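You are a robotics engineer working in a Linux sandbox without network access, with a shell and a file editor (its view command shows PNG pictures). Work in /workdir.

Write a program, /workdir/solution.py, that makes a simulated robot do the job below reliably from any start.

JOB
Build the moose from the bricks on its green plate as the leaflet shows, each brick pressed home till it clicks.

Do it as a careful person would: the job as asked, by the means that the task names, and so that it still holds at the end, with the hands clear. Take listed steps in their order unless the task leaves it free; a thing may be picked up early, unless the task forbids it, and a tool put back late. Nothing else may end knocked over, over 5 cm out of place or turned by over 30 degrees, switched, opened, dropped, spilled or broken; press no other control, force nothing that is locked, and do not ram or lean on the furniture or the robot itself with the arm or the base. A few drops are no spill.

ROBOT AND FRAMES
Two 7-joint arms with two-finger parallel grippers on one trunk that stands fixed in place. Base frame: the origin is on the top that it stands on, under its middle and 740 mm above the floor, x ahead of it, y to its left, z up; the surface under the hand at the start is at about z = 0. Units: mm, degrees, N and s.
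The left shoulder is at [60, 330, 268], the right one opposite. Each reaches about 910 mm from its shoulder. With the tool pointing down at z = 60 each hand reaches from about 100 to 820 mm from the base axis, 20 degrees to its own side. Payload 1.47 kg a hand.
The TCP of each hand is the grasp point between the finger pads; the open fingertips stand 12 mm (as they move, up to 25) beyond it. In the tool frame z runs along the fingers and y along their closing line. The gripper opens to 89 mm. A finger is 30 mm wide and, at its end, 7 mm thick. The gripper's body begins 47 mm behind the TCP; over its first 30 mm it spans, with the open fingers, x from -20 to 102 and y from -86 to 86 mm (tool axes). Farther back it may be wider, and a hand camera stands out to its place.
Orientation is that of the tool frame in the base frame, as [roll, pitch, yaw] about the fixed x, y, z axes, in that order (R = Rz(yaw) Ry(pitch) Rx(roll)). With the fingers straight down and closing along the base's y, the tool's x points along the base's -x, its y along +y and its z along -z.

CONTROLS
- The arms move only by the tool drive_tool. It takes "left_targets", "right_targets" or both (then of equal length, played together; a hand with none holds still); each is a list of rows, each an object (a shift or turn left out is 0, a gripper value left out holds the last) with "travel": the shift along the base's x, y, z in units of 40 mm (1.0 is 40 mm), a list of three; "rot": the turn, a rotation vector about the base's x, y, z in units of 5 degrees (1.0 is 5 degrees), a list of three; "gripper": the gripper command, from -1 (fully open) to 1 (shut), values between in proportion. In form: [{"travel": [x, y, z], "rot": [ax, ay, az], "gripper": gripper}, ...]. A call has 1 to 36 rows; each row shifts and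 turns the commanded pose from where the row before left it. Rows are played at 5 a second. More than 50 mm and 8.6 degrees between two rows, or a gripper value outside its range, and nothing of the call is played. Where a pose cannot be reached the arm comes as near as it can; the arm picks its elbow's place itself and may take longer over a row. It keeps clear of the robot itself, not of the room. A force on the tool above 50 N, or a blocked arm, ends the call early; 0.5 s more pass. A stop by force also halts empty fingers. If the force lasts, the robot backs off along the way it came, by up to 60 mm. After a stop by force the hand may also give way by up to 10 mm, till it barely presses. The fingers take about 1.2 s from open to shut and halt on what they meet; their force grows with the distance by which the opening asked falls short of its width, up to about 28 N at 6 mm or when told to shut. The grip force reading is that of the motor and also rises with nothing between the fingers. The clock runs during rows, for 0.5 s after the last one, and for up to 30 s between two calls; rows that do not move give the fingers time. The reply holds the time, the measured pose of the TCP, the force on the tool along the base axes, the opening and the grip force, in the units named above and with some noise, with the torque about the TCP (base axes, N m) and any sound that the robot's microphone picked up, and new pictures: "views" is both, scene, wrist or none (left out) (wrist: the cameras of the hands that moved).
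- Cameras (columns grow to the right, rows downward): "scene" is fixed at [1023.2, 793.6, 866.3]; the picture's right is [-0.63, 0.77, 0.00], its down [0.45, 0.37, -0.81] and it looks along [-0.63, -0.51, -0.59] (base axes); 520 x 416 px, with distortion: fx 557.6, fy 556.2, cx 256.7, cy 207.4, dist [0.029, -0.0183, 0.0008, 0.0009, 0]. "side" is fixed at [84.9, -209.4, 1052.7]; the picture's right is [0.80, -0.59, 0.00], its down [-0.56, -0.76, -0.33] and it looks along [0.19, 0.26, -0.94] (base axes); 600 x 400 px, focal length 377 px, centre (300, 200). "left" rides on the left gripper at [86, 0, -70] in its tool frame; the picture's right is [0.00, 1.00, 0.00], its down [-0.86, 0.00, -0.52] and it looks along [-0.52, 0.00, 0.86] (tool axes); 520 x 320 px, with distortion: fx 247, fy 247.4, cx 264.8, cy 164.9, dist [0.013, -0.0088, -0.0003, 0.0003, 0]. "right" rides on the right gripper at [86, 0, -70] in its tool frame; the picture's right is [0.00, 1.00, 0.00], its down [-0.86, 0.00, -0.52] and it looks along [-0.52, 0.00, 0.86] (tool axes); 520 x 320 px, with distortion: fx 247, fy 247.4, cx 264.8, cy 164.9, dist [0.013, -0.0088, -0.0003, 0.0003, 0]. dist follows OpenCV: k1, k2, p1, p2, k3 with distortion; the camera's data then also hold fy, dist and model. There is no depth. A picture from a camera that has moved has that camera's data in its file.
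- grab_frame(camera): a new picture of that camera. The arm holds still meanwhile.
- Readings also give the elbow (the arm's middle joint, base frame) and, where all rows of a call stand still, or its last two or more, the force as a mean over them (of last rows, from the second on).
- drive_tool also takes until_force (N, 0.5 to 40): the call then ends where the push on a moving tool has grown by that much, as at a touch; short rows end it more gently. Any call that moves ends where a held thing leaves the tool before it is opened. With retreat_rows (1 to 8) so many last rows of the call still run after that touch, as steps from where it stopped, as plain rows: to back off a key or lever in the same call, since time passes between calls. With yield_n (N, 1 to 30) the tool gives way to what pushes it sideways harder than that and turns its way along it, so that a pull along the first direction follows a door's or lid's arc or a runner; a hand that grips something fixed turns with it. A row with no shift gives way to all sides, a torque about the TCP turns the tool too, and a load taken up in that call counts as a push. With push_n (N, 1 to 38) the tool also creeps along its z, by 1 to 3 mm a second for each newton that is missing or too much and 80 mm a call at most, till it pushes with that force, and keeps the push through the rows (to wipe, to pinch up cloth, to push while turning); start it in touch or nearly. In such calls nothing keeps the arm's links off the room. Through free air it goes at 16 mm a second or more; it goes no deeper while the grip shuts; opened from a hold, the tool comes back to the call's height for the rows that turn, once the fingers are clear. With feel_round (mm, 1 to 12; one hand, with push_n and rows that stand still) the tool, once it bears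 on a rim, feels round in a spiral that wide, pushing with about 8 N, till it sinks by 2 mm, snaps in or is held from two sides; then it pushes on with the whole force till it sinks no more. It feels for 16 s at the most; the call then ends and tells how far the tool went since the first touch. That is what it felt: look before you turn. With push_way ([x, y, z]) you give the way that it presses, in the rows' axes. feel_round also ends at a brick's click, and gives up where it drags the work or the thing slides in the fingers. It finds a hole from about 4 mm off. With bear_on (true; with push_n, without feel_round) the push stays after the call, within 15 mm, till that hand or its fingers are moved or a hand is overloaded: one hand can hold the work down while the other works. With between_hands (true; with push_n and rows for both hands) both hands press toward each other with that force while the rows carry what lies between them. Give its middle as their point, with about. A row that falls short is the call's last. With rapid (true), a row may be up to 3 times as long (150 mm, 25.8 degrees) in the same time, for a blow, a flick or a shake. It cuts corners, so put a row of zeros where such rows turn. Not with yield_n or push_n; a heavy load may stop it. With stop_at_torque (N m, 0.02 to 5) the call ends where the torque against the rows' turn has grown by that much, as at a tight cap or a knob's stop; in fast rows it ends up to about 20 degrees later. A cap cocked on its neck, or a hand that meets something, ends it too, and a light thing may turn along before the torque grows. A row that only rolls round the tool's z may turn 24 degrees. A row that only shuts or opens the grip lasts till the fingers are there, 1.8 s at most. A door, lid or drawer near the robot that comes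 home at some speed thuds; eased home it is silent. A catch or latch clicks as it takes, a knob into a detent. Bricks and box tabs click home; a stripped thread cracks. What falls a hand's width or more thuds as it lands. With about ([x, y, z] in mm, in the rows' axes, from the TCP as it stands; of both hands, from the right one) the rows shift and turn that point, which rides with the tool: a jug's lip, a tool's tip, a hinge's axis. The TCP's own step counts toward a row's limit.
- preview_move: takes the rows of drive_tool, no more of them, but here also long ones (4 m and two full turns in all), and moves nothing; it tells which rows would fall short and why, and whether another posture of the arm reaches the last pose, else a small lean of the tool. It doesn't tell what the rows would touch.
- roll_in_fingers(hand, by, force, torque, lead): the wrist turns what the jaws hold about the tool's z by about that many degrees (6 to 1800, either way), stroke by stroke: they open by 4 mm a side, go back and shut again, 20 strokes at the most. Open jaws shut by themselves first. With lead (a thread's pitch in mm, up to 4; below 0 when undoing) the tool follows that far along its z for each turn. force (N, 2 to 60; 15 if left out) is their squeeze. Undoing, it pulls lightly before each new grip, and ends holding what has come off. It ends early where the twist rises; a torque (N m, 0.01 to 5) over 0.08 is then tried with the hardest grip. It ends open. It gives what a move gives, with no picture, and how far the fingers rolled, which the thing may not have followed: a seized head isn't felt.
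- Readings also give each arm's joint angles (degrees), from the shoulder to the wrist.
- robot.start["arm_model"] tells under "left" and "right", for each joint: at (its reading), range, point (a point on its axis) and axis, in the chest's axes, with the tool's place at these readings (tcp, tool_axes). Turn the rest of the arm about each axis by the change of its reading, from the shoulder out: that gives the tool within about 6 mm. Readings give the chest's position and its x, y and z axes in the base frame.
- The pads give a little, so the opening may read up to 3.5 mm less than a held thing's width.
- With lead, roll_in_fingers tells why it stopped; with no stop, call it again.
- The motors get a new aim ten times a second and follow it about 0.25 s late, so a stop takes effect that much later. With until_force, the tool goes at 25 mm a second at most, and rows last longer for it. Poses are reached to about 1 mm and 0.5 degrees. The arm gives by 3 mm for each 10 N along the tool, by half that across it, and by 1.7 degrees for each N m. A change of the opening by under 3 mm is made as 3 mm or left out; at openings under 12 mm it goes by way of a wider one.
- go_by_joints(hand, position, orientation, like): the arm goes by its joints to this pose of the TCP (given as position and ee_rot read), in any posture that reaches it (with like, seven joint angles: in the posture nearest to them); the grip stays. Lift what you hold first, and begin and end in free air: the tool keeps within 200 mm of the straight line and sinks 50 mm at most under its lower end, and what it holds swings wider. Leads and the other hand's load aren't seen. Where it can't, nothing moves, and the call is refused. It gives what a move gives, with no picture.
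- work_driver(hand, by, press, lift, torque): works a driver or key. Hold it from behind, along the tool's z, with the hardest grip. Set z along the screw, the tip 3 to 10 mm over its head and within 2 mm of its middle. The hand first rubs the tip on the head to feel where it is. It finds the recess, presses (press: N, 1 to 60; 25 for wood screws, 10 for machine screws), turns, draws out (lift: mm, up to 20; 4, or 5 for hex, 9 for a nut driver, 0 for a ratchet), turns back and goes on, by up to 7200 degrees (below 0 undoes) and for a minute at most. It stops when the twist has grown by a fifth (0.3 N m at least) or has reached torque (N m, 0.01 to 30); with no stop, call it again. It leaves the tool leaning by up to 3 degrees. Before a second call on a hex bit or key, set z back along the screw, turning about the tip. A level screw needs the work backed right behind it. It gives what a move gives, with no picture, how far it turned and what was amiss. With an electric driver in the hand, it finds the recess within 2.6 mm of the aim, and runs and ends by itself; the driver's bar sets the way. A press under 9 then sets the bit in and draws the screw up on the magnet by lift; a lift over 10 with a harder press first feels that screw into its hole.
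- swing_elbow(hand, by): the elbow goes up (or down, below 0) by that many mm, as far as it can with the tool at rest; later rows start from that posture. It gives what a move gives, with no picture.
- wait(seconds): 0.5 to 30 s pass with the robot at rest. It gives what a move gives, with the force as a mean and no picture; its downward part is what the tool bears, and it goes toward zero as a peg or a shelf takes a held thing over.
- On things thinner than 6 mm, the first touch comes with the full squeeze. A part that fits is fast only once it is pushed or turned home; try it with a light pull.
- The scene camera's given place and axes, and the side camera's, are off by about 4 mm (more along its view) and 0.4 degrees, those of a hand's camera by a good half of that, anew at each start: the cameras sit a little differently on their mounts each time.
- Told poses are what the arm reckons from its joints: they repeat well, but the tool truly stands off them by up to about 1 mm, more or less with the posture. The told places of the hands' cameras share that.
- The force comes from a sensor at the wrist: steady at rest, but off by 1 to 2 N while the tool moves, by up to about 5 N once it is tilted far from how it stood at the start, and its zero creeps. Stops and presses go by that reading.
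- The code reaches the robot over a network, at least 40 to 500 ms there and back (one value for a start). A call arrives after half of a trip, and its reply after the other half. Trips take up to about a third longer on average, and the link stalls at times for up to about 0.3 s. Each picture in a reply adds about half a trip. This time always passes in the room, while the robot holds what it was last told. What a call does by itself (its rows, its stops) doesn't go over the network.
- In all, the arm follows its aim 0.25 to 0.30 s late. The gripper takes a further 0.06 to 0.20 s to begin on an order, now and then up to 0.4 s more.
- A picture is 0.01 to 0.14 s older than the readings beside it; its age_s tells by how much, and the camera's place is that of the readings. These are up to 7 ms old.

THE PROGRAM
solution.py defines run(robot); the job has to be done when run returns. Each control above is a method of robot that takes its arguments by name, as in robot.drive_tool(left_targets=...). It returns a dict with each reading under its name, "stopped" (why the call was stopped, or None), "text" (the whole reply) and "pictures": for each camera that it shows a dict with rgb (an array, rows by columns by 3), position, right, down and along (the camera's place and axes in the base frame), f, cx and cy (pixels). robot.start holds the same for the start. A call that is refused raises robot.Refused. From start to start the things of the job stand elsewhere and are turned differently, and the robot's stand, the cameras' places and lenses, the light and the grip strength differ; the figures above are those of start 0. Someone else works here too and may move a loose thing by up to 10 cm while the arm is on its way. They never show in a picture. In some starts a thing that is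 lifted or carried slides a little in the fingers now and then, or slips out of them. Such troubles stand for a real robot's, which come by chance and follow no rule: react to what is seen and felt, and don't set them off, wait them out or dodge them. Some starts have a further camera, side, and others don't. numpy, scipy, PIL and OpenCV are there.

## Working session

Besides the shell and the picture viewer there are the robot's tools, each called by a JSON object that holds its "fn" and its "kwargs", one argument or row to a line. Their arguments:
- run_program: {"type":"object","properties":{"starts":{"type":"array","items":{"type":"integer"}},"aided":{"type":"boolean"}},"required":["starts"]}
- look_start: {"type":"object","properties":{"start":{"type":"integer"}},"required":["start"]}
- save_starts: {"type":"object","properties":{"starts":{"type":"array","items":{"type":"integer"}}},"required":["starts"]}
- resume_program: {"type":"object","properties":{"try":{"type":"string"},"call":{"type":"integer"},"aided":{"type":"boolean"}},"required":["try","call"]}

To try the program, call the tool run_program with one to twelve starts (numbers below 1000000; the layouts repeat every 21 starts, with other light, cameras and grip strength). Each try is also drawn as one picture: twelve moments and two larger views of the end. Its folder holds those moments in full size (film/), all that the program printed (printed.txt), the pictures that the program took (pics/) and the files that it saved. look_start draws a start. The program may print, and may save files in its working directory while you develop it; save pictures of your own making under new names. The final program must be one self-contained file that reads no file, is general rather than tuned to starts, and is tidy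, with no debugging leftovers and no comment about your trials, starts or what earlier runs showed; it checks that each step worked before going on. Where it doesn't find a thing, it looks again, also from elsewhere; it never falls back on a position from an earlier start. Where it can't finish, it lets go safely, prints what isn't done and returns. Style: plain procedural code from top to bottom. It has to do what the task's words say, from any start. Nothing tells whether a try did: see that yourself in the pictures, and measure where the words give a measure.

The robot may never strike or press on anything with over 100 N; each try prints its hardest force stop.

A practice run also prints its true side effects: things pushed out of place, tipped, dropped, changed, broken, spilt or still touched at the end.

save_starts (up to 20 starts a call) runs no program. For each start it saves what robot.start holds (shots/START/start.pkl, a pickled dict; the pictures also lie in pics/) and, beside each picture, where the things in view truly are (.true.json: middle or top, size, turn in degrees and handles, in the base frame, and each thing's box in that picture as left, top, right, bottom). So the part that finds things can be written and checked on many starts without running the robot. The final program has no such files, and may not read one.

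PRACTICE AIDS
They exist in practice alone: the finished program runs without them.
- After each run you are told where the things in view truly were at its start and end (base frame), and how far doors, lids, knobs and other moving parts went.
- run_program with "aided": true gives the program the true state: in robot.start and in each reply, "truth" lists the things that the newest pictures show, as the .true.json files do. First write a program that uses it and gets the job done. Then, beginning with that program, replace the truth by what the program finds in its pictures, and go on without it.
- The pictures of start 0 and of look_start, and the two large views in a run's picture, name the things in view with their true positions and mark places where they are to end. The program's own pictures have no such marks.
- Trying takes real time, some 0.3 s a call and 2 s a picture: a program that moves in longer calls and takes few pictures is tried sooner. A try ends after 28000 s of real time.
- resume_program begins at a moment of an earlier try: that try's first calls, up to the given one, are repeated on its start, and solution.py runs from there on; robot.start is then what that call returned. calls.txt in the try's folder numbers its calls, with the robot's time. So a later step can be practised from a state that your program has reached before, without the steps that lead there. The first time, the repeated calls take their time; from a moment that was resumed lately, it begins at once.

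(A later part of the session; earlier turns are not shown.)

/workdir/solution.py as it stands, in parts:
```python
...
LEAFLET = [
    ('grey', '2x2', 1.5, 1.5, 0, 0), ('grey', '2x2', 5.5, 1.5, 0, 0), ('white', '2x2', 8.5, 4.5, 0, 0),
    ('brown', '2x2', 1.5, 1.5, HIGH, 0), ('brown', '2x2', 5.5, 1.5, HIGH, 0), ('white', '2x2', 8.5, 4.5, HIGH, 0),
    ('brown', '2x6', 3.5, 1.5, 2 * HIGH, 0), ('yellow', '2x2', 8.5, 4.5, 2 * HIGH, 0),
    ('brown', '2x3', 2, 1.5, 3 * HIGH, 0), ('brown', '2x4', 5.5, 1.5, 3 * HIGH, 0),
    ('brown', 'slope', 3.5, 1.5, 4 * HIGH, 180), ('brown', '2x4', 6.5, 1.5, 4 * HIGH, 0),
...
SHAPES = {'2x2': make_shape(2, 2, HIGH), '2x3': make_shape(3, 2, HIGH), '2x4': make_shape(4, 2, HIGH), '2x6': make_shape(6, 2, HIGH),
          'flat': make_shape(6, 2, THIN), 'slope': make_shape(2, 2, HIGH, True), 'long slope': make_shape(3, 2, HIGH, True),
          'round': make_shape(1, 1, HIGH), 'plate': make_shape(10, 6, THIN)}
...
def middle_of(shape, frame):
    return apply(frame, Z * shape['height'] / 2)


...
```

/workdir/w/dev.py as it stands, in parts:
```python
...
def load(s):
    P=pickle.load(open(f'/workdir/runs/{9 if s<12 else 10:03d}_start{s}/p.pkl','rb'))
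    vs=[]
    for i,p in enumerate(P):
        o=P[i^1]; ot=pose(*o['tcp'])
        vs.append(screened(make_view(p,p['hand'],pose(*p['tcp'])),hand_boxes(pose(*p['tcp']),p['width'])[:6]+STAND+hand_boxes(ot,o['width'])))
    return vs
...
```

View /workdir/w/leaf0.png

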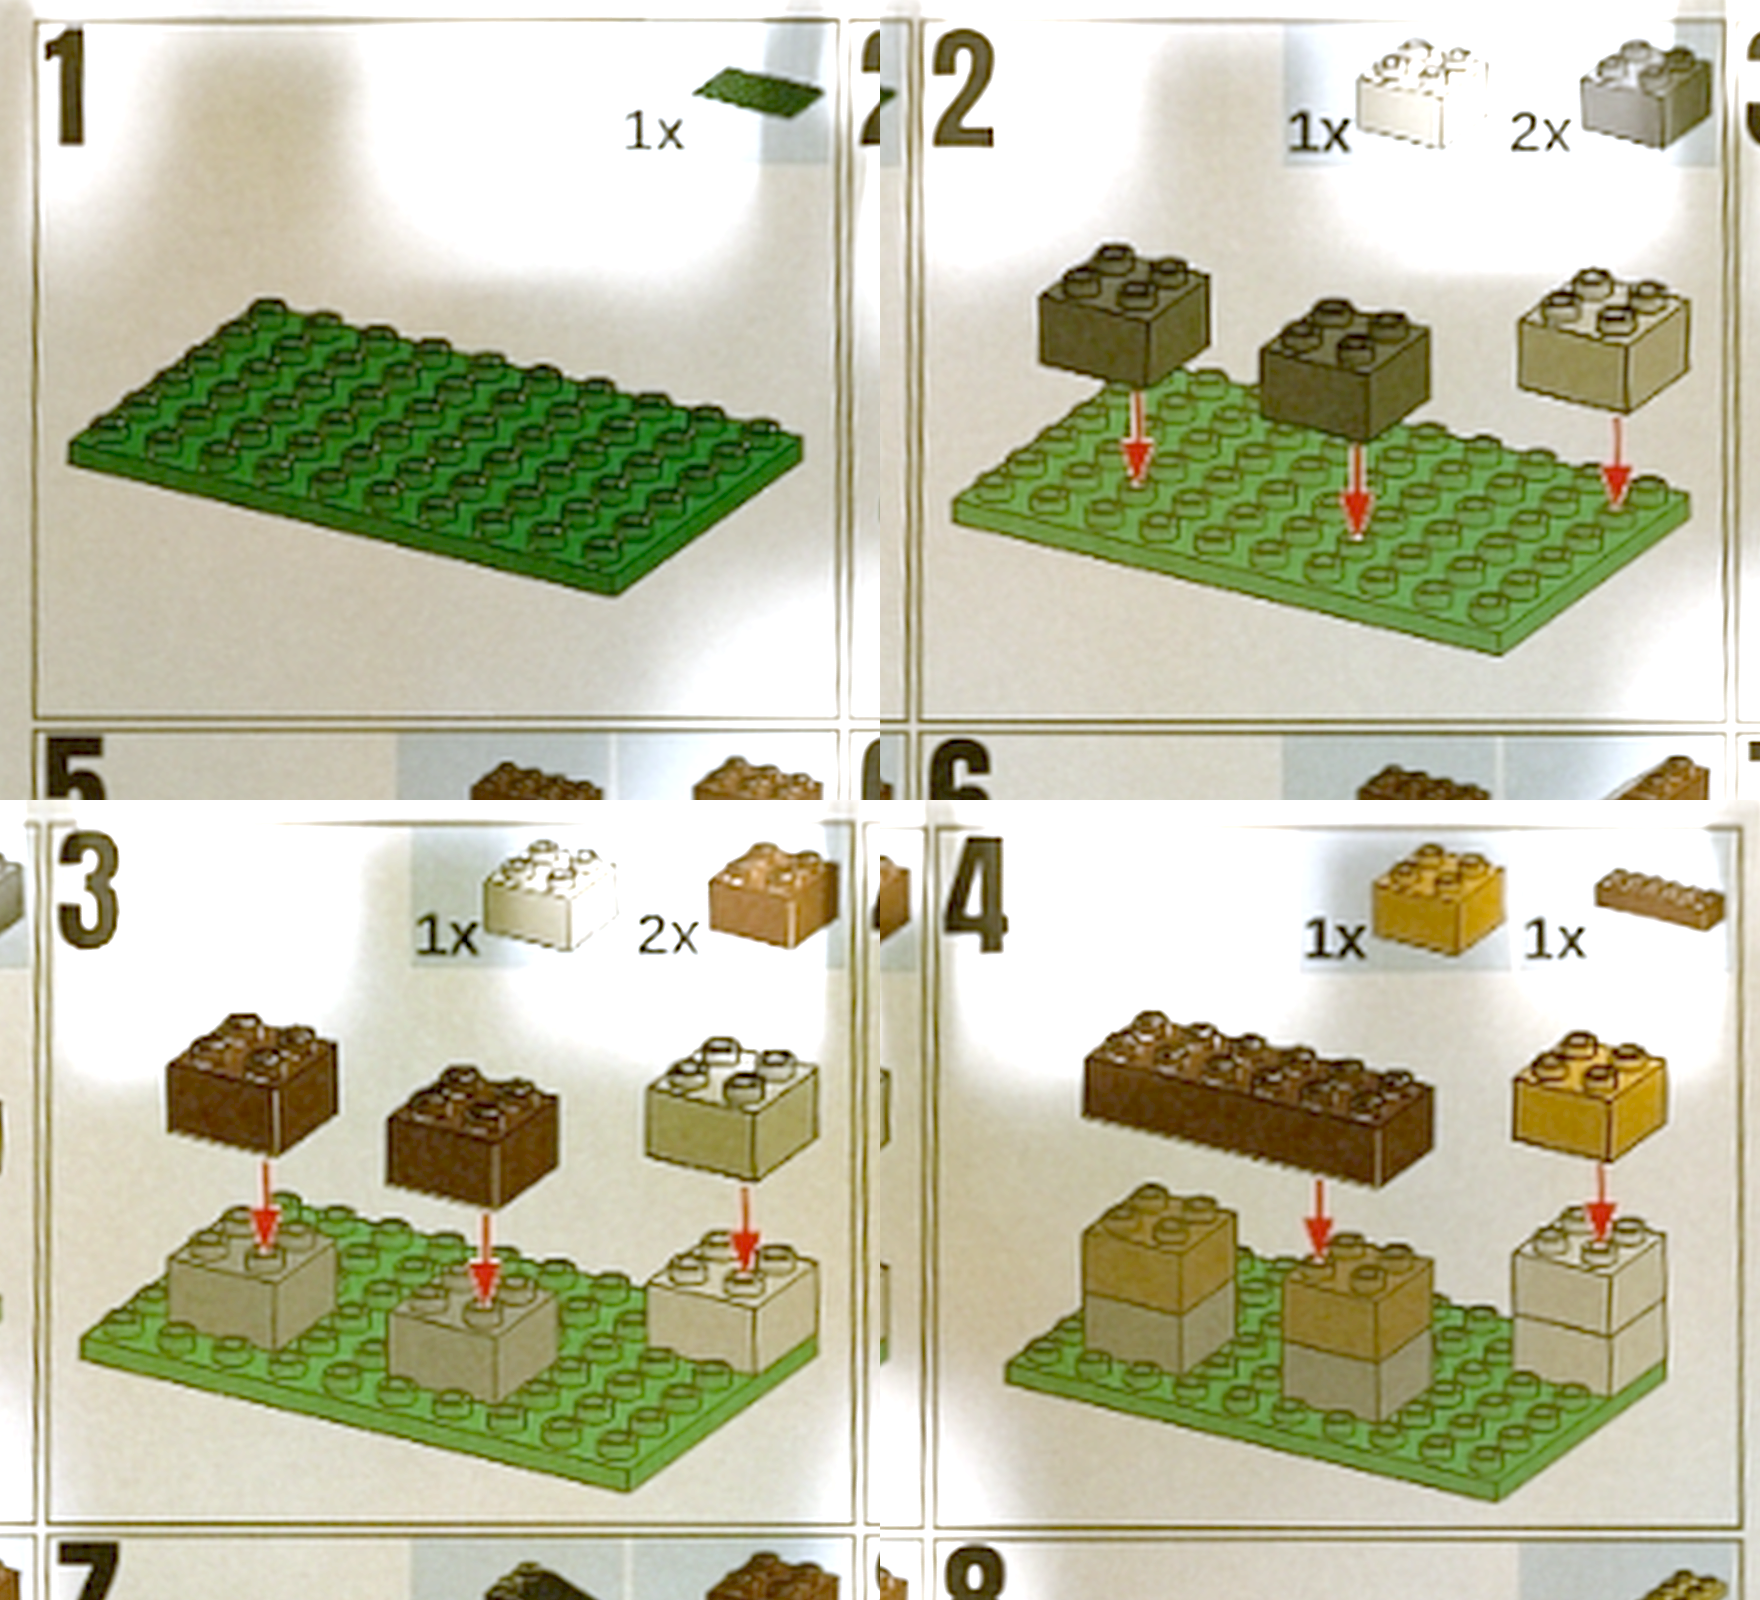

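View /workdir/w/leaf2.png

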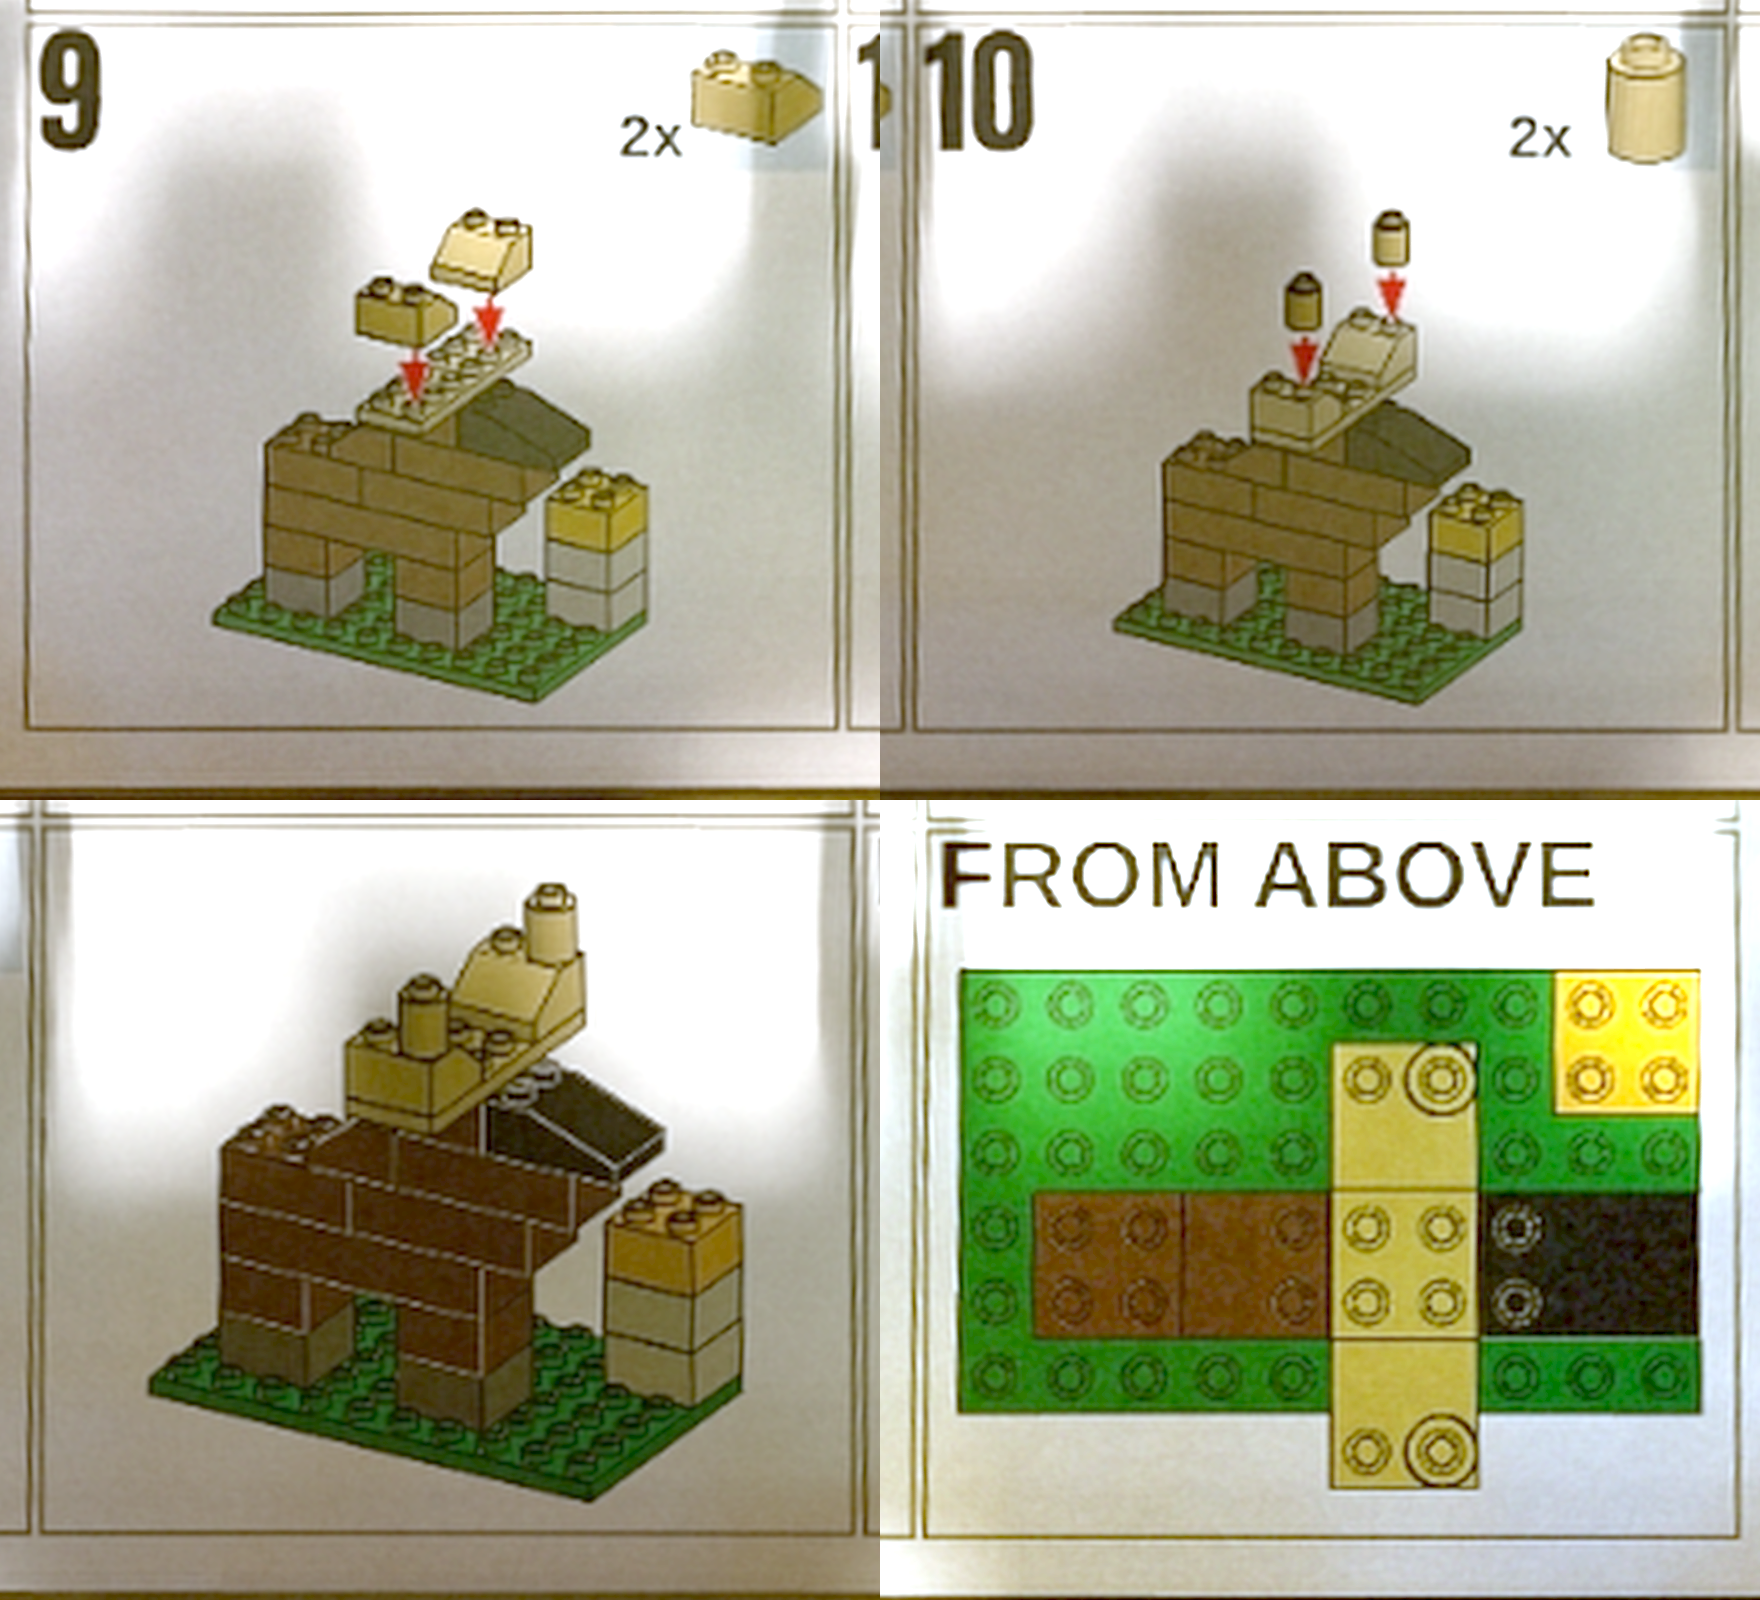

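```bash
cd /workdir && sed -n 3,16p runs/016_start7/printed.txt | cut -c1-200; echo; sed -n 3,14p runs/016_start2/printed.txt | cut -c1-200; echo; grep -h '  model' runs/016_start7/printed.txt | cut -c1-120 | head -24; cd w; python3 - <<'E'
import pickle,sys
sys.path.insert(0,'/workdir')
from solution import *
R=[]
for s in range(21):
    d=pickle.load(open(f'det{s}.pkl','rb'))
    print(s,np.round(d['plate'][:3,3]),round(np.degrees(np.arctan2(d['plate'][1,0],d['plate'][0,0]))),'mat',np.round(d['mat'][0][:2,3]),np.round(d['mat'][1]),end=' | ')
    for p,t in zip(LEAFLET,d['match']):
        c=middle_of(SHAPES[t['shape']],t['pose']); a=np.hypot(c[0]-60,abs(c[1])-330); b=np.hypot(c[0],c[1])
        if a<135 or b<115 or c[0]<20: print(t['shape'],np.round(c[:2]).astype(int).tolist(),'a%d'%a if a<135 else 'p%d'%b,end='; ')
    print()
E
```

```text
0 grey 2x2 [244. 5. 9.] right -2.0 t 101.5 362
  seen [ 0.2 -0.1 -0. 0. -0.2 0. ] 0.28 v36 err [0.2, -0.3, -0.3] -0.3 2x2 35 2x3 22 2x4 21
  shut 31.6 19.9 [-0.2 0.1 0.1]
  load [ 0.7 0.3 -0.1 -0. 0.9 0. ] 0.33
  model [ 0.2 0.6 0.2 -0.1 -0. 0. ] 0.28 [0.35 0.35 0.35 0.13 0.12] v37 err [0.6, 0.5, 0.5] 0.6
0 grey 2x2 [345. 231. 9.] left -1.4 t 166.6 425
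  seen [ 0.1 0.1 -0.1 0.2 -0.1 -0.1] 0.45 v38 err [0.3, -0.1, -0.3] -0.1 2x2 56 2x3 33 slope 29
  shut 31.6 20.1 [ 0.5 -0.4 0.4]
  load [-0.4 -0.1 -0.6 -0. 0.3 0. ] 0.45
  model [-0.2 0.3 0.1 0.1 -0. 0.1] 0.43 [0.42 0.17 0.14 0.21 0.27] v39 err [0.2, 0.3, 0.4] 0.7
  push 3.5/9 0.7/9 CLICK from [-0.2 -0.2] drift [-0.4 0.5] [-0.5 -1.2]
1 grey 2x2 [254. -69. 9.] left -2.0 t 191.4 485
  seen [-0.6 0.5 -0.5 -0.1 -0.1 0.2] 0.46 v40 err [-0.1, 0.4, -0.3] 0.5 2x2 58 2x3 33 slope 30
  load [ 0.1 -0.2 -0.3 -0. 0.6 0. ] 0.55

0 grey 2x2 [ 256. -127. 10.] right -1.9 t 113.4 368
  seen [ 0.6 0.2 -0.9 0.1 -0.1 0.3] 0.47 v36 err [0.2, -0.5, -0.3] 0.4 2x2 59 2x4 41 2x3 38
  shut 31.6 27.6 [-0.2 0.1 0.4]
  load [ 0.2 0.4 -0.4 0. -0. 0. ] 0.49
  model [ 0.5 0.4 0.6 -0.1 -0. 0.1] 0.42 [0.45 0.46 0.45 0.21 0.21] v37 err [0.3, -0.1, 0.9] 0.1
0 grey 2x2 [ 300. -175. 9.] right -2.0 t 172.6 434
  seen [ 0. -0.4 -0.1 0.1 -0.3 0.2] 0.46 v38 err [-0.6, -0.3, -0.3] 0.2 2x2 57 2x3 43 slope 35
  shut 31.6 27.4 [-0.4 0. 0.4]
  load [ 0. 0.5 -0.2 0. 0.5 0. ] 0.53
  model [-0. 0.1 0.2 0. 0. -0.1] 0.49 [0.56 0.41 0.43 0.28 0.22] v39 err [-0.2, -0.3, 0.5] -0.0
  push 4.2/13 4.1/18 -0.3/12 CLICK from [ 0.4 -0.1] drift [-0.8 -0.5] [-0.2 1.8]
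   no right [499. 88. 32. 44. -0. 0. 0.] True True (row 5: the arm would meet the other arm; short by 9.0 mm and 4.0 degr

  model [ 0.2 0.6 0.2 -0.1 -0. 0. ] 0.28 [0.35 0.35 0.35 0.13 0.12] v37 err [0.6, 0.5, 0.5] 0.6
  model [-0.2 0.3 0.1 0.1 -0. 0.1] 0.43 [0.42 0.17 0.14 0.21 0.27] v39 err [0.2, 0.3, 0.4] 0.7
  model [-1.2 0.4 0.1 0. 0. -0.3] 0.50 [0.53 0.24 0.23 0.17 0.13] v41 err [0.1, -0.3, 0.4] 0.4
  model [-0.6 1.2 0.2 -0. -0.1 0.1] 0.51 [0.57 0.28 0.34 0.15 0.23] v43 err [0.4, -0.1, 0.5] 0.5
  model [-0.1 0.6 0.1 -0. -0. 0. ] 0.45 [0.44 0.14 0.1 0.11 0.1 ] v45 err [0.4, 0.5, 0.4] 0.6
  model [-0.4 -0.1 0.2 0.1 -0. 0.1] 0.47 [0.49 0.13 0.13 0.03 0.03] v47 err [0.0, 0.3, 0.5] -0.4
  model [ 0.7 -0.4 0.3 0.1 0. -0.2] 0.32 [ 0.31 0.02 0.04 -0.04 -0.05] v49 err [0.7, -0.1, 0.6] 0.5
  model [-0.2 0.6 -0. -0. -0. 0.5] 0.45 [0.45 0.2 0.1 0.05 0.09] v55 err [0.5, 0.6, 0.3] -0.0
  model [-1.1 0.1 0.4 0.1 -0. 0.3] 0.45 [ 0.5 0.22 0.27 -0.02 0.09] v57 err [0.4, -0.4, 0.7] 0.3
  model [-0.7 0.8 0.1 -0. -0. -0.2] 0.41 [ 0.39 0.16 0.08 -0.04 0.01] v59 err [-0.3, 0.4, 0.4] 0.0
  model [-0.1 -0.1 -0.1 -0.1 -0. -0. ] 0.25 [ 0.3 -0. -0.07 -0.03 0.01] v61 err [0.6, 0.3, 0.2] 0.0
  model [ 0.1 0.3 0.7 -0.2 0. 0.2] 0.22 [ 0.29 0.1 0.02 -0.1 -0.09] v63 err [0.7, 0.6, 1.0] 0.2
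  model [-0.8 -0.3 -0.2 -0.1 -0. 0.4] 0.30 [ 0.28 -0.08 -0.07 -0.08 -0.04] v66 err [0.9, 0.2, 0.1] 0.5
  model [ 0.6 -1.1 -0. 0. -0.1 0.2] 0.14 [ 0.19 0. -0. -0.13 -0.09] v68 err [0.5, 0.2, 0.3] 0.7
  model [-0.2 -0.9 -0.2 -0. 0. 0.2] 0.22 [ 0.17 -0.07 -0.08 -0.13 -0.13] v70 err [0.3, -0.8, 0.1] 0.9
  model [-0.5 -0.8 0.5 0. -0.1 0.6] 0.31 [ 0.33 0.05 0.03 -0.05 -0.09] v72 err [-0.3, 0.4, 0.8] 0.4
  model [ 0.3 1.6 0.3 0.1 -0. -0. ] 0.38 [ 0.32 0.02 0.03 -0.05 -0.08] v74 err [0.0, -0.0, 0.6] 0.4
  model [1. 1.5 2.5 0.2 0.3 0.2] 0.12 [ 0.08 -0.18 -0.21 -0.12 -0.07] v76 err [3.0, 0.5, 2.8] 0.6
  model [-1.4 1.1 1.3 0.1 0.4 -0.2] 0.28 [ 0.28 -0.11 -0.15 -0.02 -0.08] v78 err [0.7, 0.1, 1.6] 0.2
  model [-0.8 0.4 0.4 0. -0.2 -0. ] 0.27 [ 0.28 -0.08 -0.06 0.01 -0.07] v80 err [-0.2, -0.5, 0.7] 0.2
  model [-0.7 -0.4 0.1 0. -0. -0.8] -0.11 [-0.09 -0.17 -0.13 -0.06 -0.12] v82
  model [ 0.7 -0.2 -0.3 0.1 0.1 1.1] -0.16 [-0.14 -0.22 -0.18 -0.1 -0.23] v84
  model [ 1.4 0.1 -0.3 0.1 0. 0.5] -0.15 [-0.14 -0.21 -0.18 -0.12 -0.22] v86
  model [-0.2 -0.5 -0.6 0.1 -0. 0.7] -0.16 [-0.14 -0.22 -0.19 -0.09 -0.19] v88
0 [ 163. -139.    7.] 114 mat [366.  46.] [165. 425.] | 2x2 [182, -285] a130; 
1 [ 298. -123.    9.] 92 mat [ 320. -120.] [167. 427.] | 2x2 [90, -234] a100; 2x2 [164, -400] a125; 2x4 [-14, -212] p212; slope [97, -30] p101; 
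2 [302.  24.   9.] 93 mat [370. -22.] [165. 425.] | 
3 [347. 128.   9.] 91 mat [370. 132.] [165. 423.] | 
4 [318.  68.   9.] 169 mat [370.  30.] [165. 425.] | 2x2 [92, 63] p111; 
5 [310. -84.   9.] 2 mat [370. -70.] [165. 425.] | 2x2 [187, -357] a129; 2x2 [104, 48] p114; 2x6 [14, 221] a118; 
6 [ 347. -143.    9.] 91 mat [ 368. -140.] [427. 167.] | 2x2 [153, -309] a95; 
7 [349.  26.   9.] 92 mat [370.  30.] [165. 425.] | 2x4 [148, -252] a117; 
8 [349. -23.   9.] 91 mat [370. -18.] [165. 425.] | 2x2 [41, 243] a89; 
9 [348. -74.   9.] 91 mat [370. -70.] [165. 425.] | 2x2 [31, -222] a111; round [90, 56] p105; 
10 [298. -23.   9.] 91 mat [320. -22.] [167. 425.] | slope [-12, 235] a119; flat [3, -133] p133; round [-17, 117] p118; 
11 [270.  21.   9.] 111 mat [320. -22.] [167. 425.] | 2x2 [61, 223] a107; 2x6 [85, 33] p91; 2x2 [22, 91] p93; round [152, 423] a131; 
12 [349. -22.   9.] 91 mat [370. -18.] [165. 425.] | 
13 [348. -73.   9.] 92 mat [370. -70.] [165. 425.] | 2x6 [24, 208] a127; 
14 [348.  27.   9.] 92 mat [370.  30.] [165. 425.] | 2x2 [77, -42] p87; 2x3 [102, 47] p112; round [87, 211] a122; 
15 [ 197. -115.    9.] 6 mat [370. -70.] [165. 425.] | 2x2 [69, -68] p96; 2x2 [58, 82] p100; 
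16 [ 298. -223.    9.] 91 mat [ 320. -220.] [167. 427.] | 2x6 [5, 147] p147; 2x2 [92, -246] a89; flat [22, -454] a129; round [69, 30] p75; 
17 [348. 127.   9.] 92 mat [370. 130.] [165. 425.] | 2x6 [84, 450] a122; 
18 [325. -49.   9.] 110 mat [370. -70.] [165. 425.] | 2x6 [80, 72] p107; slope [127, -239] a113; round [75, -29] p79; 
19 [321. -91.   9.] 45 mat [370. -70.] [165. 425.] | 2x2 [108, 33] p112; 
20 [300.  37.   9.] 4 mat [370.   6.] [425. 165.] | slope [84, 31] p89; 
```

```bash
cd /workdir/w && python3 sv.py 016_start6 64 64o 65 66 && echo ok
```

```text
ok
```

View /workdir/w/a.png

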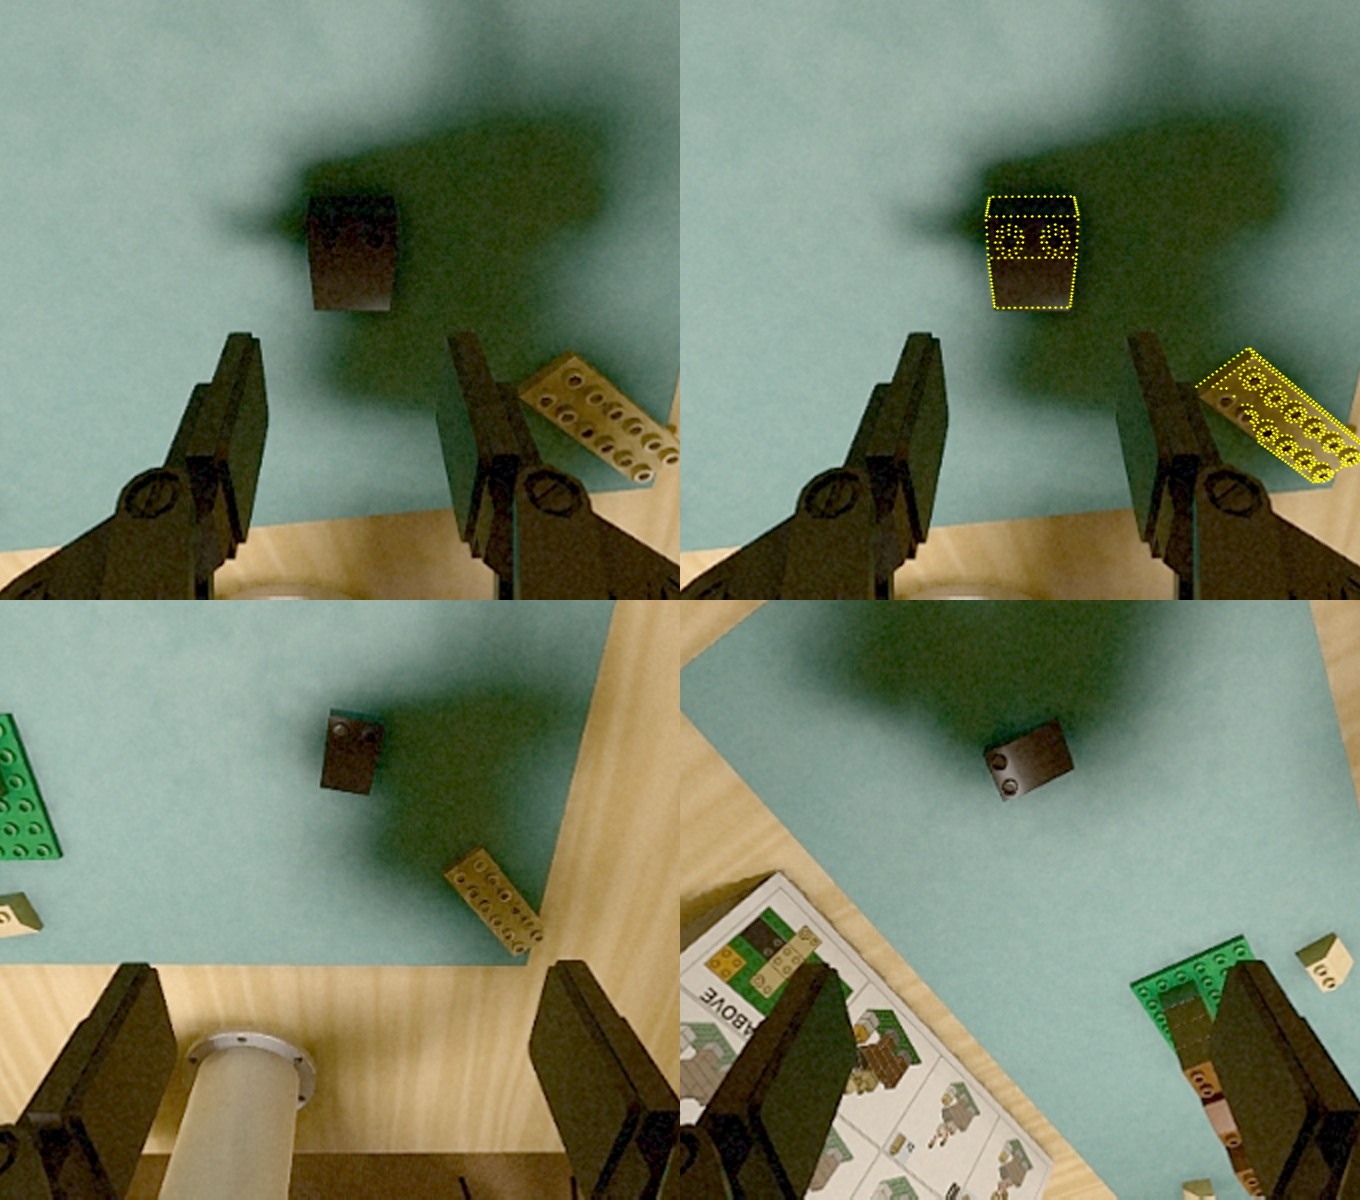

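```bash
cd /workdir && sed -n 303,332p w/vis.py; for s in 0 2 3 5 6 7 13; do echo "== $s"; grep '  load' runs/016_start$s/printed.txt | head -18 | sed 's/  load //' | tr '\n' ' '; echo; done; sed -n 3,22p runs/016_start3/printed.txt | cut -c1-170; grep -A12 '^10 brown slope \[383. 557' runs/016_start3/printed.txt | cut -c1-170;  grep -v '  no \|  seen\|  load\|  model' runs/016_start6/printed.txt | head -42 | cut -c1-150
```

```text
    """The edge points that a view shows: places, pixels, normals, pixels per mm, weights and chance responses."""
    eye = camera(view)[:3, 3]
    shows, rim = facing(edges, apply(inverse(frame), eye))
    edges, rim = edges[shows], rim[shows]
    points = apply(frame, edges[:, :3])
    pixels, depth, seen = project(view, points)
    seen &= first_hit(eye, points - eye, boxes) > 0.999
    scale = view['f'] / depth
    along = (project(view, points + 0.5 * edges[:, 3:6] @ frame[:3, :3].T)[0] - pixels) * 2 / scale[:, None]
    weights = edges[:, 13] * np.linalg.norm(along, axis=1).clip(0, 1.2)
    chance = edges[:, 14] + 0.3 * rim * edges[:, 15]
    return [values[seen] for values in (points, pixels, unit(along) @ [[0, 1], [-1, 0]], scale, weights, chance)]


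def edge_strength(tensor, normals):
    nx, ny = normals[..., 0], normals[..., 1]
    return np.maximum(tensor[..., 0] * nx * nx + 2 * tensor[..., 1] * nx * ny + tensor[..., 2] * ny * ny, 0)


def evidence(views, edges, frame, boxes=()):
    """By how much the views' edges agree with a pose beyond chance: as a sum for each view, and as a mean."""
    total, weight = 0, 1e-6
    for view in views:
        _, pixels, normals, _, weights, chance = outline(view, edges, frame, boxes)
        if len(pixels):
            tensor = sample(view['tensor'], pixels)
            energy = tensor[:, 0] + tensor[:, 2]
            total += ((2 * edge_strength(tensor, normals) - energy) / (energy + 1) - chance) @ weights
            weight += weights.sum()
    return total / max(len(views), 1), total / weight
== 0
[-1.1 -0.1 -0.6 0. 0.2 -0. ] 0.53 [ 0.3 -0.2 -0.3 0. 0.6 -0. ] 0.52 [ 0.6 -0.1 0. 0. 1.4 -0. ] 0.44 [-0. -0.1 -0.5 -0. 0.8 0. ] 0.49 [-0.1 0.1 -0.4 0. 0.2 0. ] 0.42 [-0.1 -0.1 -0. -0. 0.4 0. ] 0.53 [-0.6 0.3 -0.6 -0. -0.4 0.1] 0.39 [-0.4 0.2 -1. -0. -0. 0. ] 0.45 [ 0.1 0.4 -0.6 -0. 0.1 0. ] 0.39 [-0.5 -0.4 -0.2 0. -0.5 -0. ] 0.41 [-0.7 0.5 -0.5 0. 0. 0. ] 0.22 [-0.6 0.3 -0.3 -0. -0.3 0. ] 0.35 [-0.6 0.4 -0.5 -0. -0.3 0. ] 0.39 [ 0.1 -0.3 -0.3 -0. 0.4 0. ] 0.18 [-0.1 -0.2 -0.4 0. -0.4 -0.1] 0.55 [ 0.2 0.2 -0.1 -0. -0.1 0. ] 0.36 [ 0. 0.2 -0. 0. -0.1 -0. ] 0.53 
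== 2
[ 0.2 0.4 -0.4 0. -0. 0. ] 0.49 [ 0. 0.5 -0.2 0. 0.5 0. ] 0.53 [ 0.1 0.2 -0.5 0. 1.2 0. ] 0.51 [ 1.6 -0.1 -0.5 -0. 1.4 0. ] 0.52 [ 0.2 -0.1 -0.3 -0. -0.2 -0. ] 0.37 [-0.2 -0.1 -0.1 0. 0.7 -0. ] 0.26 [ 0.2 0.1 -0.4 0. -0.4 -0. ] 0.48 [ 0.3 0.1 -0.8 -0.1 -0. -0.1] 0.40 [-0.3 0.1 -0.3 -0. 0.8 0. ] 0.45 [ 0.5 -0.2 -0.5 -0. 0.5 0. ] 0.47 [ 1.5 0.4 -1.4 -0. 1.2 0. ] 0.47 [ 1.3 -0. -0.8 -0.1 0.9 0.1] 0.47 [ 0.6 0.2 -0.5 -0. 0.5 0. ] 0.40 [-0.3 0.2 -0.2 0. -0.5 -0.1] 0.25 [ 0.3 0.4 -0.7 -0. 1. 0. ] 0.25 [ 0.1 0.1 -0.7 -0. 0.7 -0. ] 0.34 [-0.3 -0.1 -0.3 -0. 0.6 -0. ] 0.48 [-0.3 0.1 -1.1 -0. -1.3 0. ] 0.39 
== 3
[-0.1 -0.3 -0.3 0. 0.8 -0. ] 0.45 [-0.4 0.2 -0.4 0.1 -0.1 -0. ] 0.38 [-0. -0. -0.1 0.1 -0.2 -0.1] 0.39 [ 0.2 0.1 -0.3 0. -0.1 -0. ] 0.55 [ 0.1 0.3 -0.3 0. 0.5 -0. ] 0.51 [ 0.1 0. -0.6 0. 0.2 -0. ] 0.35 [ 0.1 0.2 -0.6 0. 0.2 -0. ] 0.46 [ 1.3 0.2 -0.4 -0. -0.1 0. ] 0.55 [ 0.6 0. -0.4 -0. -0.4 -0. ] 0.38 [ 0.2 0.1 -0.6 0. 0.2 -0. ] 0.56 [ 0.8 -0.1 -0.5 0. -0.2 -0. ] 0.39 [-0.2 0.1 -0.6 -0. -0.5 0. ] 0.38 [ 0.4 0.2 -0.5 -0. -0. -0. ] 0.32 [ 0.7 0.4 -1.2 0.1 -0.3 -0.1] 0.18 [-0. 0.2 -0.3 0. -0.2 -0.1] 0.33 [ 0.1 0.2 -0.4 0. 0.4 0. ] 0.37 [-0.9 -0.6 -0.4 0. -0. -0. ] 0.11 [ 0.3 -0.3 -0.9 -0. -0.2 0. ] 0.44 
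== 5
[-0.7 0.3 -0.1 0. -0.2 -0. ] 0.55 [-0.1 0.2 -0.1 0. 0.5 -0. ] 0.48 [ 1.3 0. 1.1 0. 1.5 -0. ] 0.44 [-1. 0.2 0.3 -0.1 1.3 0.1] 0.37 [-0.1 0. -0.2 0. 0.3 -0. ] 0.35 [-0.1 0.2 -0.1 0. 0.3 0. ] 0.48 [ 0.1 0.1 -0.3 -0. 0.1 0. ] 0.54 [-0.1 0.2 -0.4 0. -0.3 0. ] 0.50 [-0.4 0.2 -0.3 0. 0.1 -0. ] 0.49 [-0.1 -0.1 -0.4 -0. 0.1 0. ] 0.46 [ 0. 0.2 -0.2 -0. -0.5 0.1] 0.45 [ 0.5 0.1 -0.1 0. 0.1 0. ] 0.46 [-0. 0.3 -0.5 0. -0.7 0.1] 0.47 [-0.4 0.4 -0.4 0. -0.1 0. ] 0.54 [-0.2 0.6 -0.5 -0. -1.6 0. ] 0.20 [-0.1 0.2 -0. 0. -0.2 0. ] 0.54 [ 0.6 -0. -0.1 0. 0.3 -0. ] 0.52 [-0.5 0.2 -0.3 0. 1.7 -0. ] 0.52 
== 6
[-0.4 -0.1 -0.2 0. 0.9 -0. ] 0.41 [-0.5 -0.1 -0.1 -0. 0.2 0. ] 0.42 [ 0.1 -0.1 0. -0. 0.6 0. ] 0.47 [-0. 0. -0.1 -0. 0.1 0. ] 0.37 [-0.2 0. -0. -0. 0.1 0. ] 0.41 [ 0.1 0.1 -0. -0. 0.1 0. ] 0.46 [ 0.1 -0. -0.8 0. 0.1 0. ] 0.29 [-0.5 -0. -0.6 0. -0.2 -0. ] 0.40 [ 0.6 0.1 -0.3 -0. 0. 0. ] 0.44 [ 0.4 -0.1 -0.4 0. -0.2 -0. ] 0.28 [-0.3 -0.3 0. -0. -0.5 0. ] 0.15 [ 0.5 0.5 -0.3 0. 0.1 0. ] 0.19 [ 0.1 0.4 -0.5 0. -0.1 -0. ] 0.31 [-0.2 0.3 -0.3 -0. 0.3 0. ] 0.42 
== 7
[ 0.7 0.3 -0.1 -0. 0.9 0. ] 0.33 [-0.4 -0.1 -0.6 -0. 0.3 0. ] 0.45 [ 0.1 -0.2 -0.3 -0. 0.6 0. ] 0.55 [ 0.1 -0.1 -0.7 0. 0.6 -0. ] 0.56 [ 0.1 -0.2 -0.1 0. 0.6 -0. ] 0.37 [ 0. -0.2 -0.4 0. 0.4 -0. ] 0.50 [ 0.4 0.2 -0.2 0. 1.1 -0. ] 0.39 [-0.3 -0.3 -0.5 -0. -0.3 -0. ] 0.42 [ 0.4 0.1 -0.2 0. 0.1 0. ] 0.53 [-0. 0.3 -0.6 -0. 0. 0. ] 0.37 [ 0.1 0. -0.3 0. -0.5 -0.1] 0.15 [-0.1 -0.1 -0.5 -0. 0.2 -0. ] 0.25 [-0.4 0.1 0. 0. -0.6 -0. ] 0.19 [-0.2 0.1 -0.5 0. 1.1 -0. ] 0.36 [ 0.1 0.1 -0.8 0. -2.9 -0. ] 0.12 [-0. -0.2 0.1 -0. -0. -0. ] 0.49 [ 0.8 -0. -0.3 0. 0.9 -0. ] 0.57 [ 1.3 0.5 -0.4 0. 1.3 0. ] 0.29 
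== 13
[-0.7 0.1 -0. 0. 0.4 -0. ] 0.48 [-0.5 -0.2 -0. 0.1 0.6 -0.1] 0.49 [ 0.3 -0.2 0. 0. 0.7 -0.1] 0.53 [ 0.2 0. -0. 0. 0.4 -0. ] 0.36 [-0.4 -0.1 -0.3 0. 0.8 -0. ] 0.43 [ 1.2 -0.3 1.5 0. 0.7 -0. ] 0.50 [-0.4 -0. 0.8 -0. 0.8 -0. ] 0.54 [-0.7 -0.1 -0.2 0. -0.4 -0.2] 0.40 [-0.4 0.1 -0.1 0. 0.5 -0.1] 0.44 [-0.3 0.2 -0.1 0. 0.5 -0. ] 0.40 [-0.2 -0.1 -0.2 0. -0.5 -0. ] 0.22 
0 grey 2x2 [114. 142. 2.] right -0.6 t 96.6 356
  seen [ 0.4 -0.5 -1.8 0. -0. -0.4] 0.40 v36 err [-0.2, -0.3, -0.5] -0.6 2x2 50 slope 24 2x3 22
  shut 31.6 27.0 [-0.3 -0.2 0.3]
  load [-0.1 -0.3 -0.3 0. 0.8 -0. ] 0.45
  model [ 0.4 0. 0.7 -0. -0. 0.2] 0.36 [0.4 0.39 0.39 0.16 0.17] v37 err [-0.4, 0.4, 1.0] 0.6
  push 4.3/10 4.3/15 4.0/22 3.9/24  from [ 0.1 -0.4] drift [-0.2 1. ] [-2.5 -0.1]
  load [-0.4 0.2 -0.4 0.1 -0.1 -0. ] 0.38
  model [-0.4 -0. 0.7 -0.1 -0. -0.1] 0.43 [0.47 0.46 0.46 0.19 0.21] v38 err [-0.7, 0.4, 1.0] 0.5
  bearing [0.2 0.1 4.2 0. 0. 0.3] [ 0.1 0. -0.1 0. -0. -0.1]
  push 4.4/10 4.4/15 4.4/19 4.3/24  from [0.3 0.1] drift [-0.1 0.6] [-1. -1.3]
  load [-0. -0. -0.1 0.1 -0.2 -0.1] 0.39
  model [-0.3 1. 0.7 -0.1 -0. 0.4] 0.42 [0.47 0.46 0.46 0.19 0.2 ] v39 err [-0.0, 0.3, 1.0] -0.2
  bearing [ 0.2 -0.5 4.2 0. 0. -0.1] [ 0.1 0. -0. 0. -0. -0.1]
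  push 3.3/9 0.7/9 0.5/15 0.4/20 CLICK from [0.1 0.4] drift [-0.1 -0.5] [-1.3 -3.4]
   ['heard: pop']
1 grey 2x2 [190. 519. 7.] left 0.7 t 175.1 526
  seen [ 1. -0.1 -1.1 0.5 0.4 -0.3] 0.49 v40 err [-0.4, -1.2, -0.5] 0.3 2x2 61 2x3 34 slope 30
  load [ 0.2 0.1 -0.3 0. -0.1 -0. ] 0.55
  model [-1.2 -0.4 0.2 -0.1 0.1 -0.4] 0.49 [0.52 0.24 0.23 0.16 0.12] v41 err [-1.2, -0.0, 0.5] -0.5
  push 1.4/7 0.0/11 CLICK from [0.1 0.2] drift [ 0.1 -0.4] [-2.2 0.1]
10 brown slope [383. 557. 10.] left -2.5 t 438.2 1391
  seen [-1.3 -5.2 -9.6 -1.9 0.5 0. ] 0.27 v61 err [-2.4, -5.1, -9.1] -0.5 slope 38 2x2 26 long slope 22
10 brown slope [383. 552. 6.] left -2.4 t 444.2 1402
  seen [ 0.6 2.3 2.3 5.2 -1.3 0.4] 0.46 v62 err [-0.9, -1.7, -1.4] 2.2 slope 55 long slope 32 2x2 31
10 brown slope [383. 555. 8.] left -2.5 t 447.0 1408
  seen [-1.8 -3.8 -7.5 -0.5 0.2 -0.1] 0.28 v63 err [-2.8, -5.4, -9.1] -0.5 slope 42 long slope 21 2x2 21
10 brown slope [383. 552. 6.] left -2.4 t 449.7 1415
  seen [ 1. 2.3 1.4 7.5 -2.1 0.5] 0.42 v64 err [-1.0, -2.1, -1.6] 1.8 slope 51 long slope 41 2x3 36
10 brown slope [383. 554. 7.] left -2.5 t 452.6 1422
  seen [ 0.6 2.2 2.3 -1.4 0.1 0.8] 0.33 v65 err [-0.8, -0.7, -0.3] -0.3 slope 43 long slope 22 2x2 21
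  shut 32.4 27.2 [-0.6 -0.5 0.2]
  load [ 0.7 0.4 -1.2 0.1 -0.3 -0.1] 0.18
  model [-0.4 0.5 1.7 -0. 0.1 0.3] 0.30 [ 0.33 0.12 0.03 -0.09 -0.03] v66 err [-1.2, 1.3, 2.0] 0.7
plate [ 347.2 -143.2 9. ] v35 err [0.2, -0.2, 0.3] -0.2 8 [[2.0, -0.3, -1.2, 0.0, -0.2, -0.1], [0.3, 3.8, -5.7, 0.1, -0.1, 0.3]]
  loose 0 [('round', [203, 170, 14], np.float64(-0.1), np.float64(0.07))] missing []
0 grey 2x2 [ 233. -443. 9.] right -1.3 t 104.3 364
  shut 31.6 27.6 [0.4 0.2 0.7]
  push 2.1/10 -0.0/13 CLICK from [-0.3 -0.1] drift [ 0.2 -0.4] [-1.7 -0.4]
1 grey 2x2 [327. -13. 9.] right -2.7 t 156.1 429
  push 2.0/8 -0.1/7 CLICK from [ 0.1 -0.2] drift [ 0.1 -0.1] [0. 0.3]
2 white 2x2 [ 445. -262. 9.] right -2.9 t 175.8 490
  push 1.1/9 -0.0/19 CLICK from [-0. 0.1] drift [0.4 0.5] [-3. -2.7]
3 brown 2x2 [296. 102. 9.] right -2.0 t 196.6 561
  push 1.7/8 0.1/14 CLICK from [0.2 0.1] drift [-0.5 -0.5] [-1.5 -1.4]
4 brown 2x2 [416. 7. 9.] right -2.4 t 217.1 628
  push 1.6/8 0.0/14 CLICK from [-0.1 -0.4] drift [0.2 0.4] [-1. -2.9]
5 white 2x2 [386. 147. 10.] left -1.3 t 242.9 723
  push 3.2/8 1.5/11 0.1/14 CLICK from [-0. 0.4] drift [-0.3 -0.6] [-0.5 -1.1]
6 brown 2x6 [166. 149. 5.] right -0.2 t 276.7 847
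  push 3.1/9 2.7/16 0.2/16 -0.3/22 CLICK from [-0.4 -0.1] drift [-0.1 -0.4] [-2. -0.4]
7 yellow 2x2 [187. 15. 5.] right -1.3 t 308.2 975
  push 3.1/10 3.0/19 3.0/26  from [-0.2 0.3] drift [0.5 0.1] [-3.7 -3.7]
  bearing [-0.1 1.2 4.2 -0. 0.2 -0.1] [ 0.6 0. -0.7 -0. 0. 0. ]
  push 2.5/10 0.7/11 -0.2/16 CLICK from [ 0.1 -1. ] drift [-0.4 0.7] [1.3 0.4]
8 brown 2x3 [249. -32. 9.] right -1.5 t 342.0 1108
  push 4.5/12 1.3/12 0.4/16 CLICK from [0.3 0.1] drift [-0.1 -0.5] [ 0.6 -0.4]
9 brown 2x4 [ 435. -456. 9.] right -2.2 t 366.9 1179
  push 3.1/11 1.0/13 -0.0/18 CLICK from [-0. 0.2] drift [-0.1 -0.7] [ 0.1 -1.5]
10 brown slope [446. 220. 9.] left -0.4 t 403.0 1264
  push 2.8/8 1.3/9 0.3/13 CLICK from [ 0.2 -0.3] drift [-1. 0.8] [-1.6 2.5]
11 brown 2x4 [ 126. -151. 0.] left 0.3 t 427.6 1330
  push 3.5/9 3.2/14 0.7/15 0.6/20 -0.1/26 CLICK from [ 0.4 -0.1] drift [-0.3 0.2] [-0.5 1.6]
12 brown 2x2 [ 153. -308. 1.] None t 460.8 1429
  move right [208. 16. 32. 3. -10. 28. 0.] [ 297. -355. 40.]
12 brown 2x2 [ 285. -354. 9.] right -1.6 t 488.8 1488
  push 2.9/9 0.8/9 0.6/18 CLICK from [ 0.4 -0.5] drift [-0.1 0.9] [-3.1 0.8]
13 black long slope [ 367. -427. 10.] right -0.4 t 514.5 1563
  loose 5 [('long slope', [367, -427, 10], np.float64(1.0), np.float64(0.35))] missing []
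13 black long slope [ 367. -427. 10.] right -0.4 t 535.6 1605
  loose 5 [('long slope', [367, -428, 9], np.float64(1.0), np.float64(0.38))] missing []
13 black long slope [ 367. -428. 9.] right -0.4 t 558.8 1650
  loose 5 [('long slope', [368, -427, 9], np.float64(1.0), np.float64(0.41))] missing []
13 black long slope [ 368. -427. 9.] right -0.4 t 581.6 1692
  loose 5 [('long slope', [368, -427, 10], np.float64(1.0), np.float64(0.39))] missing []
13 black long slope [ 368. -427. 10.] right -0.4 t 604.6 1735
```

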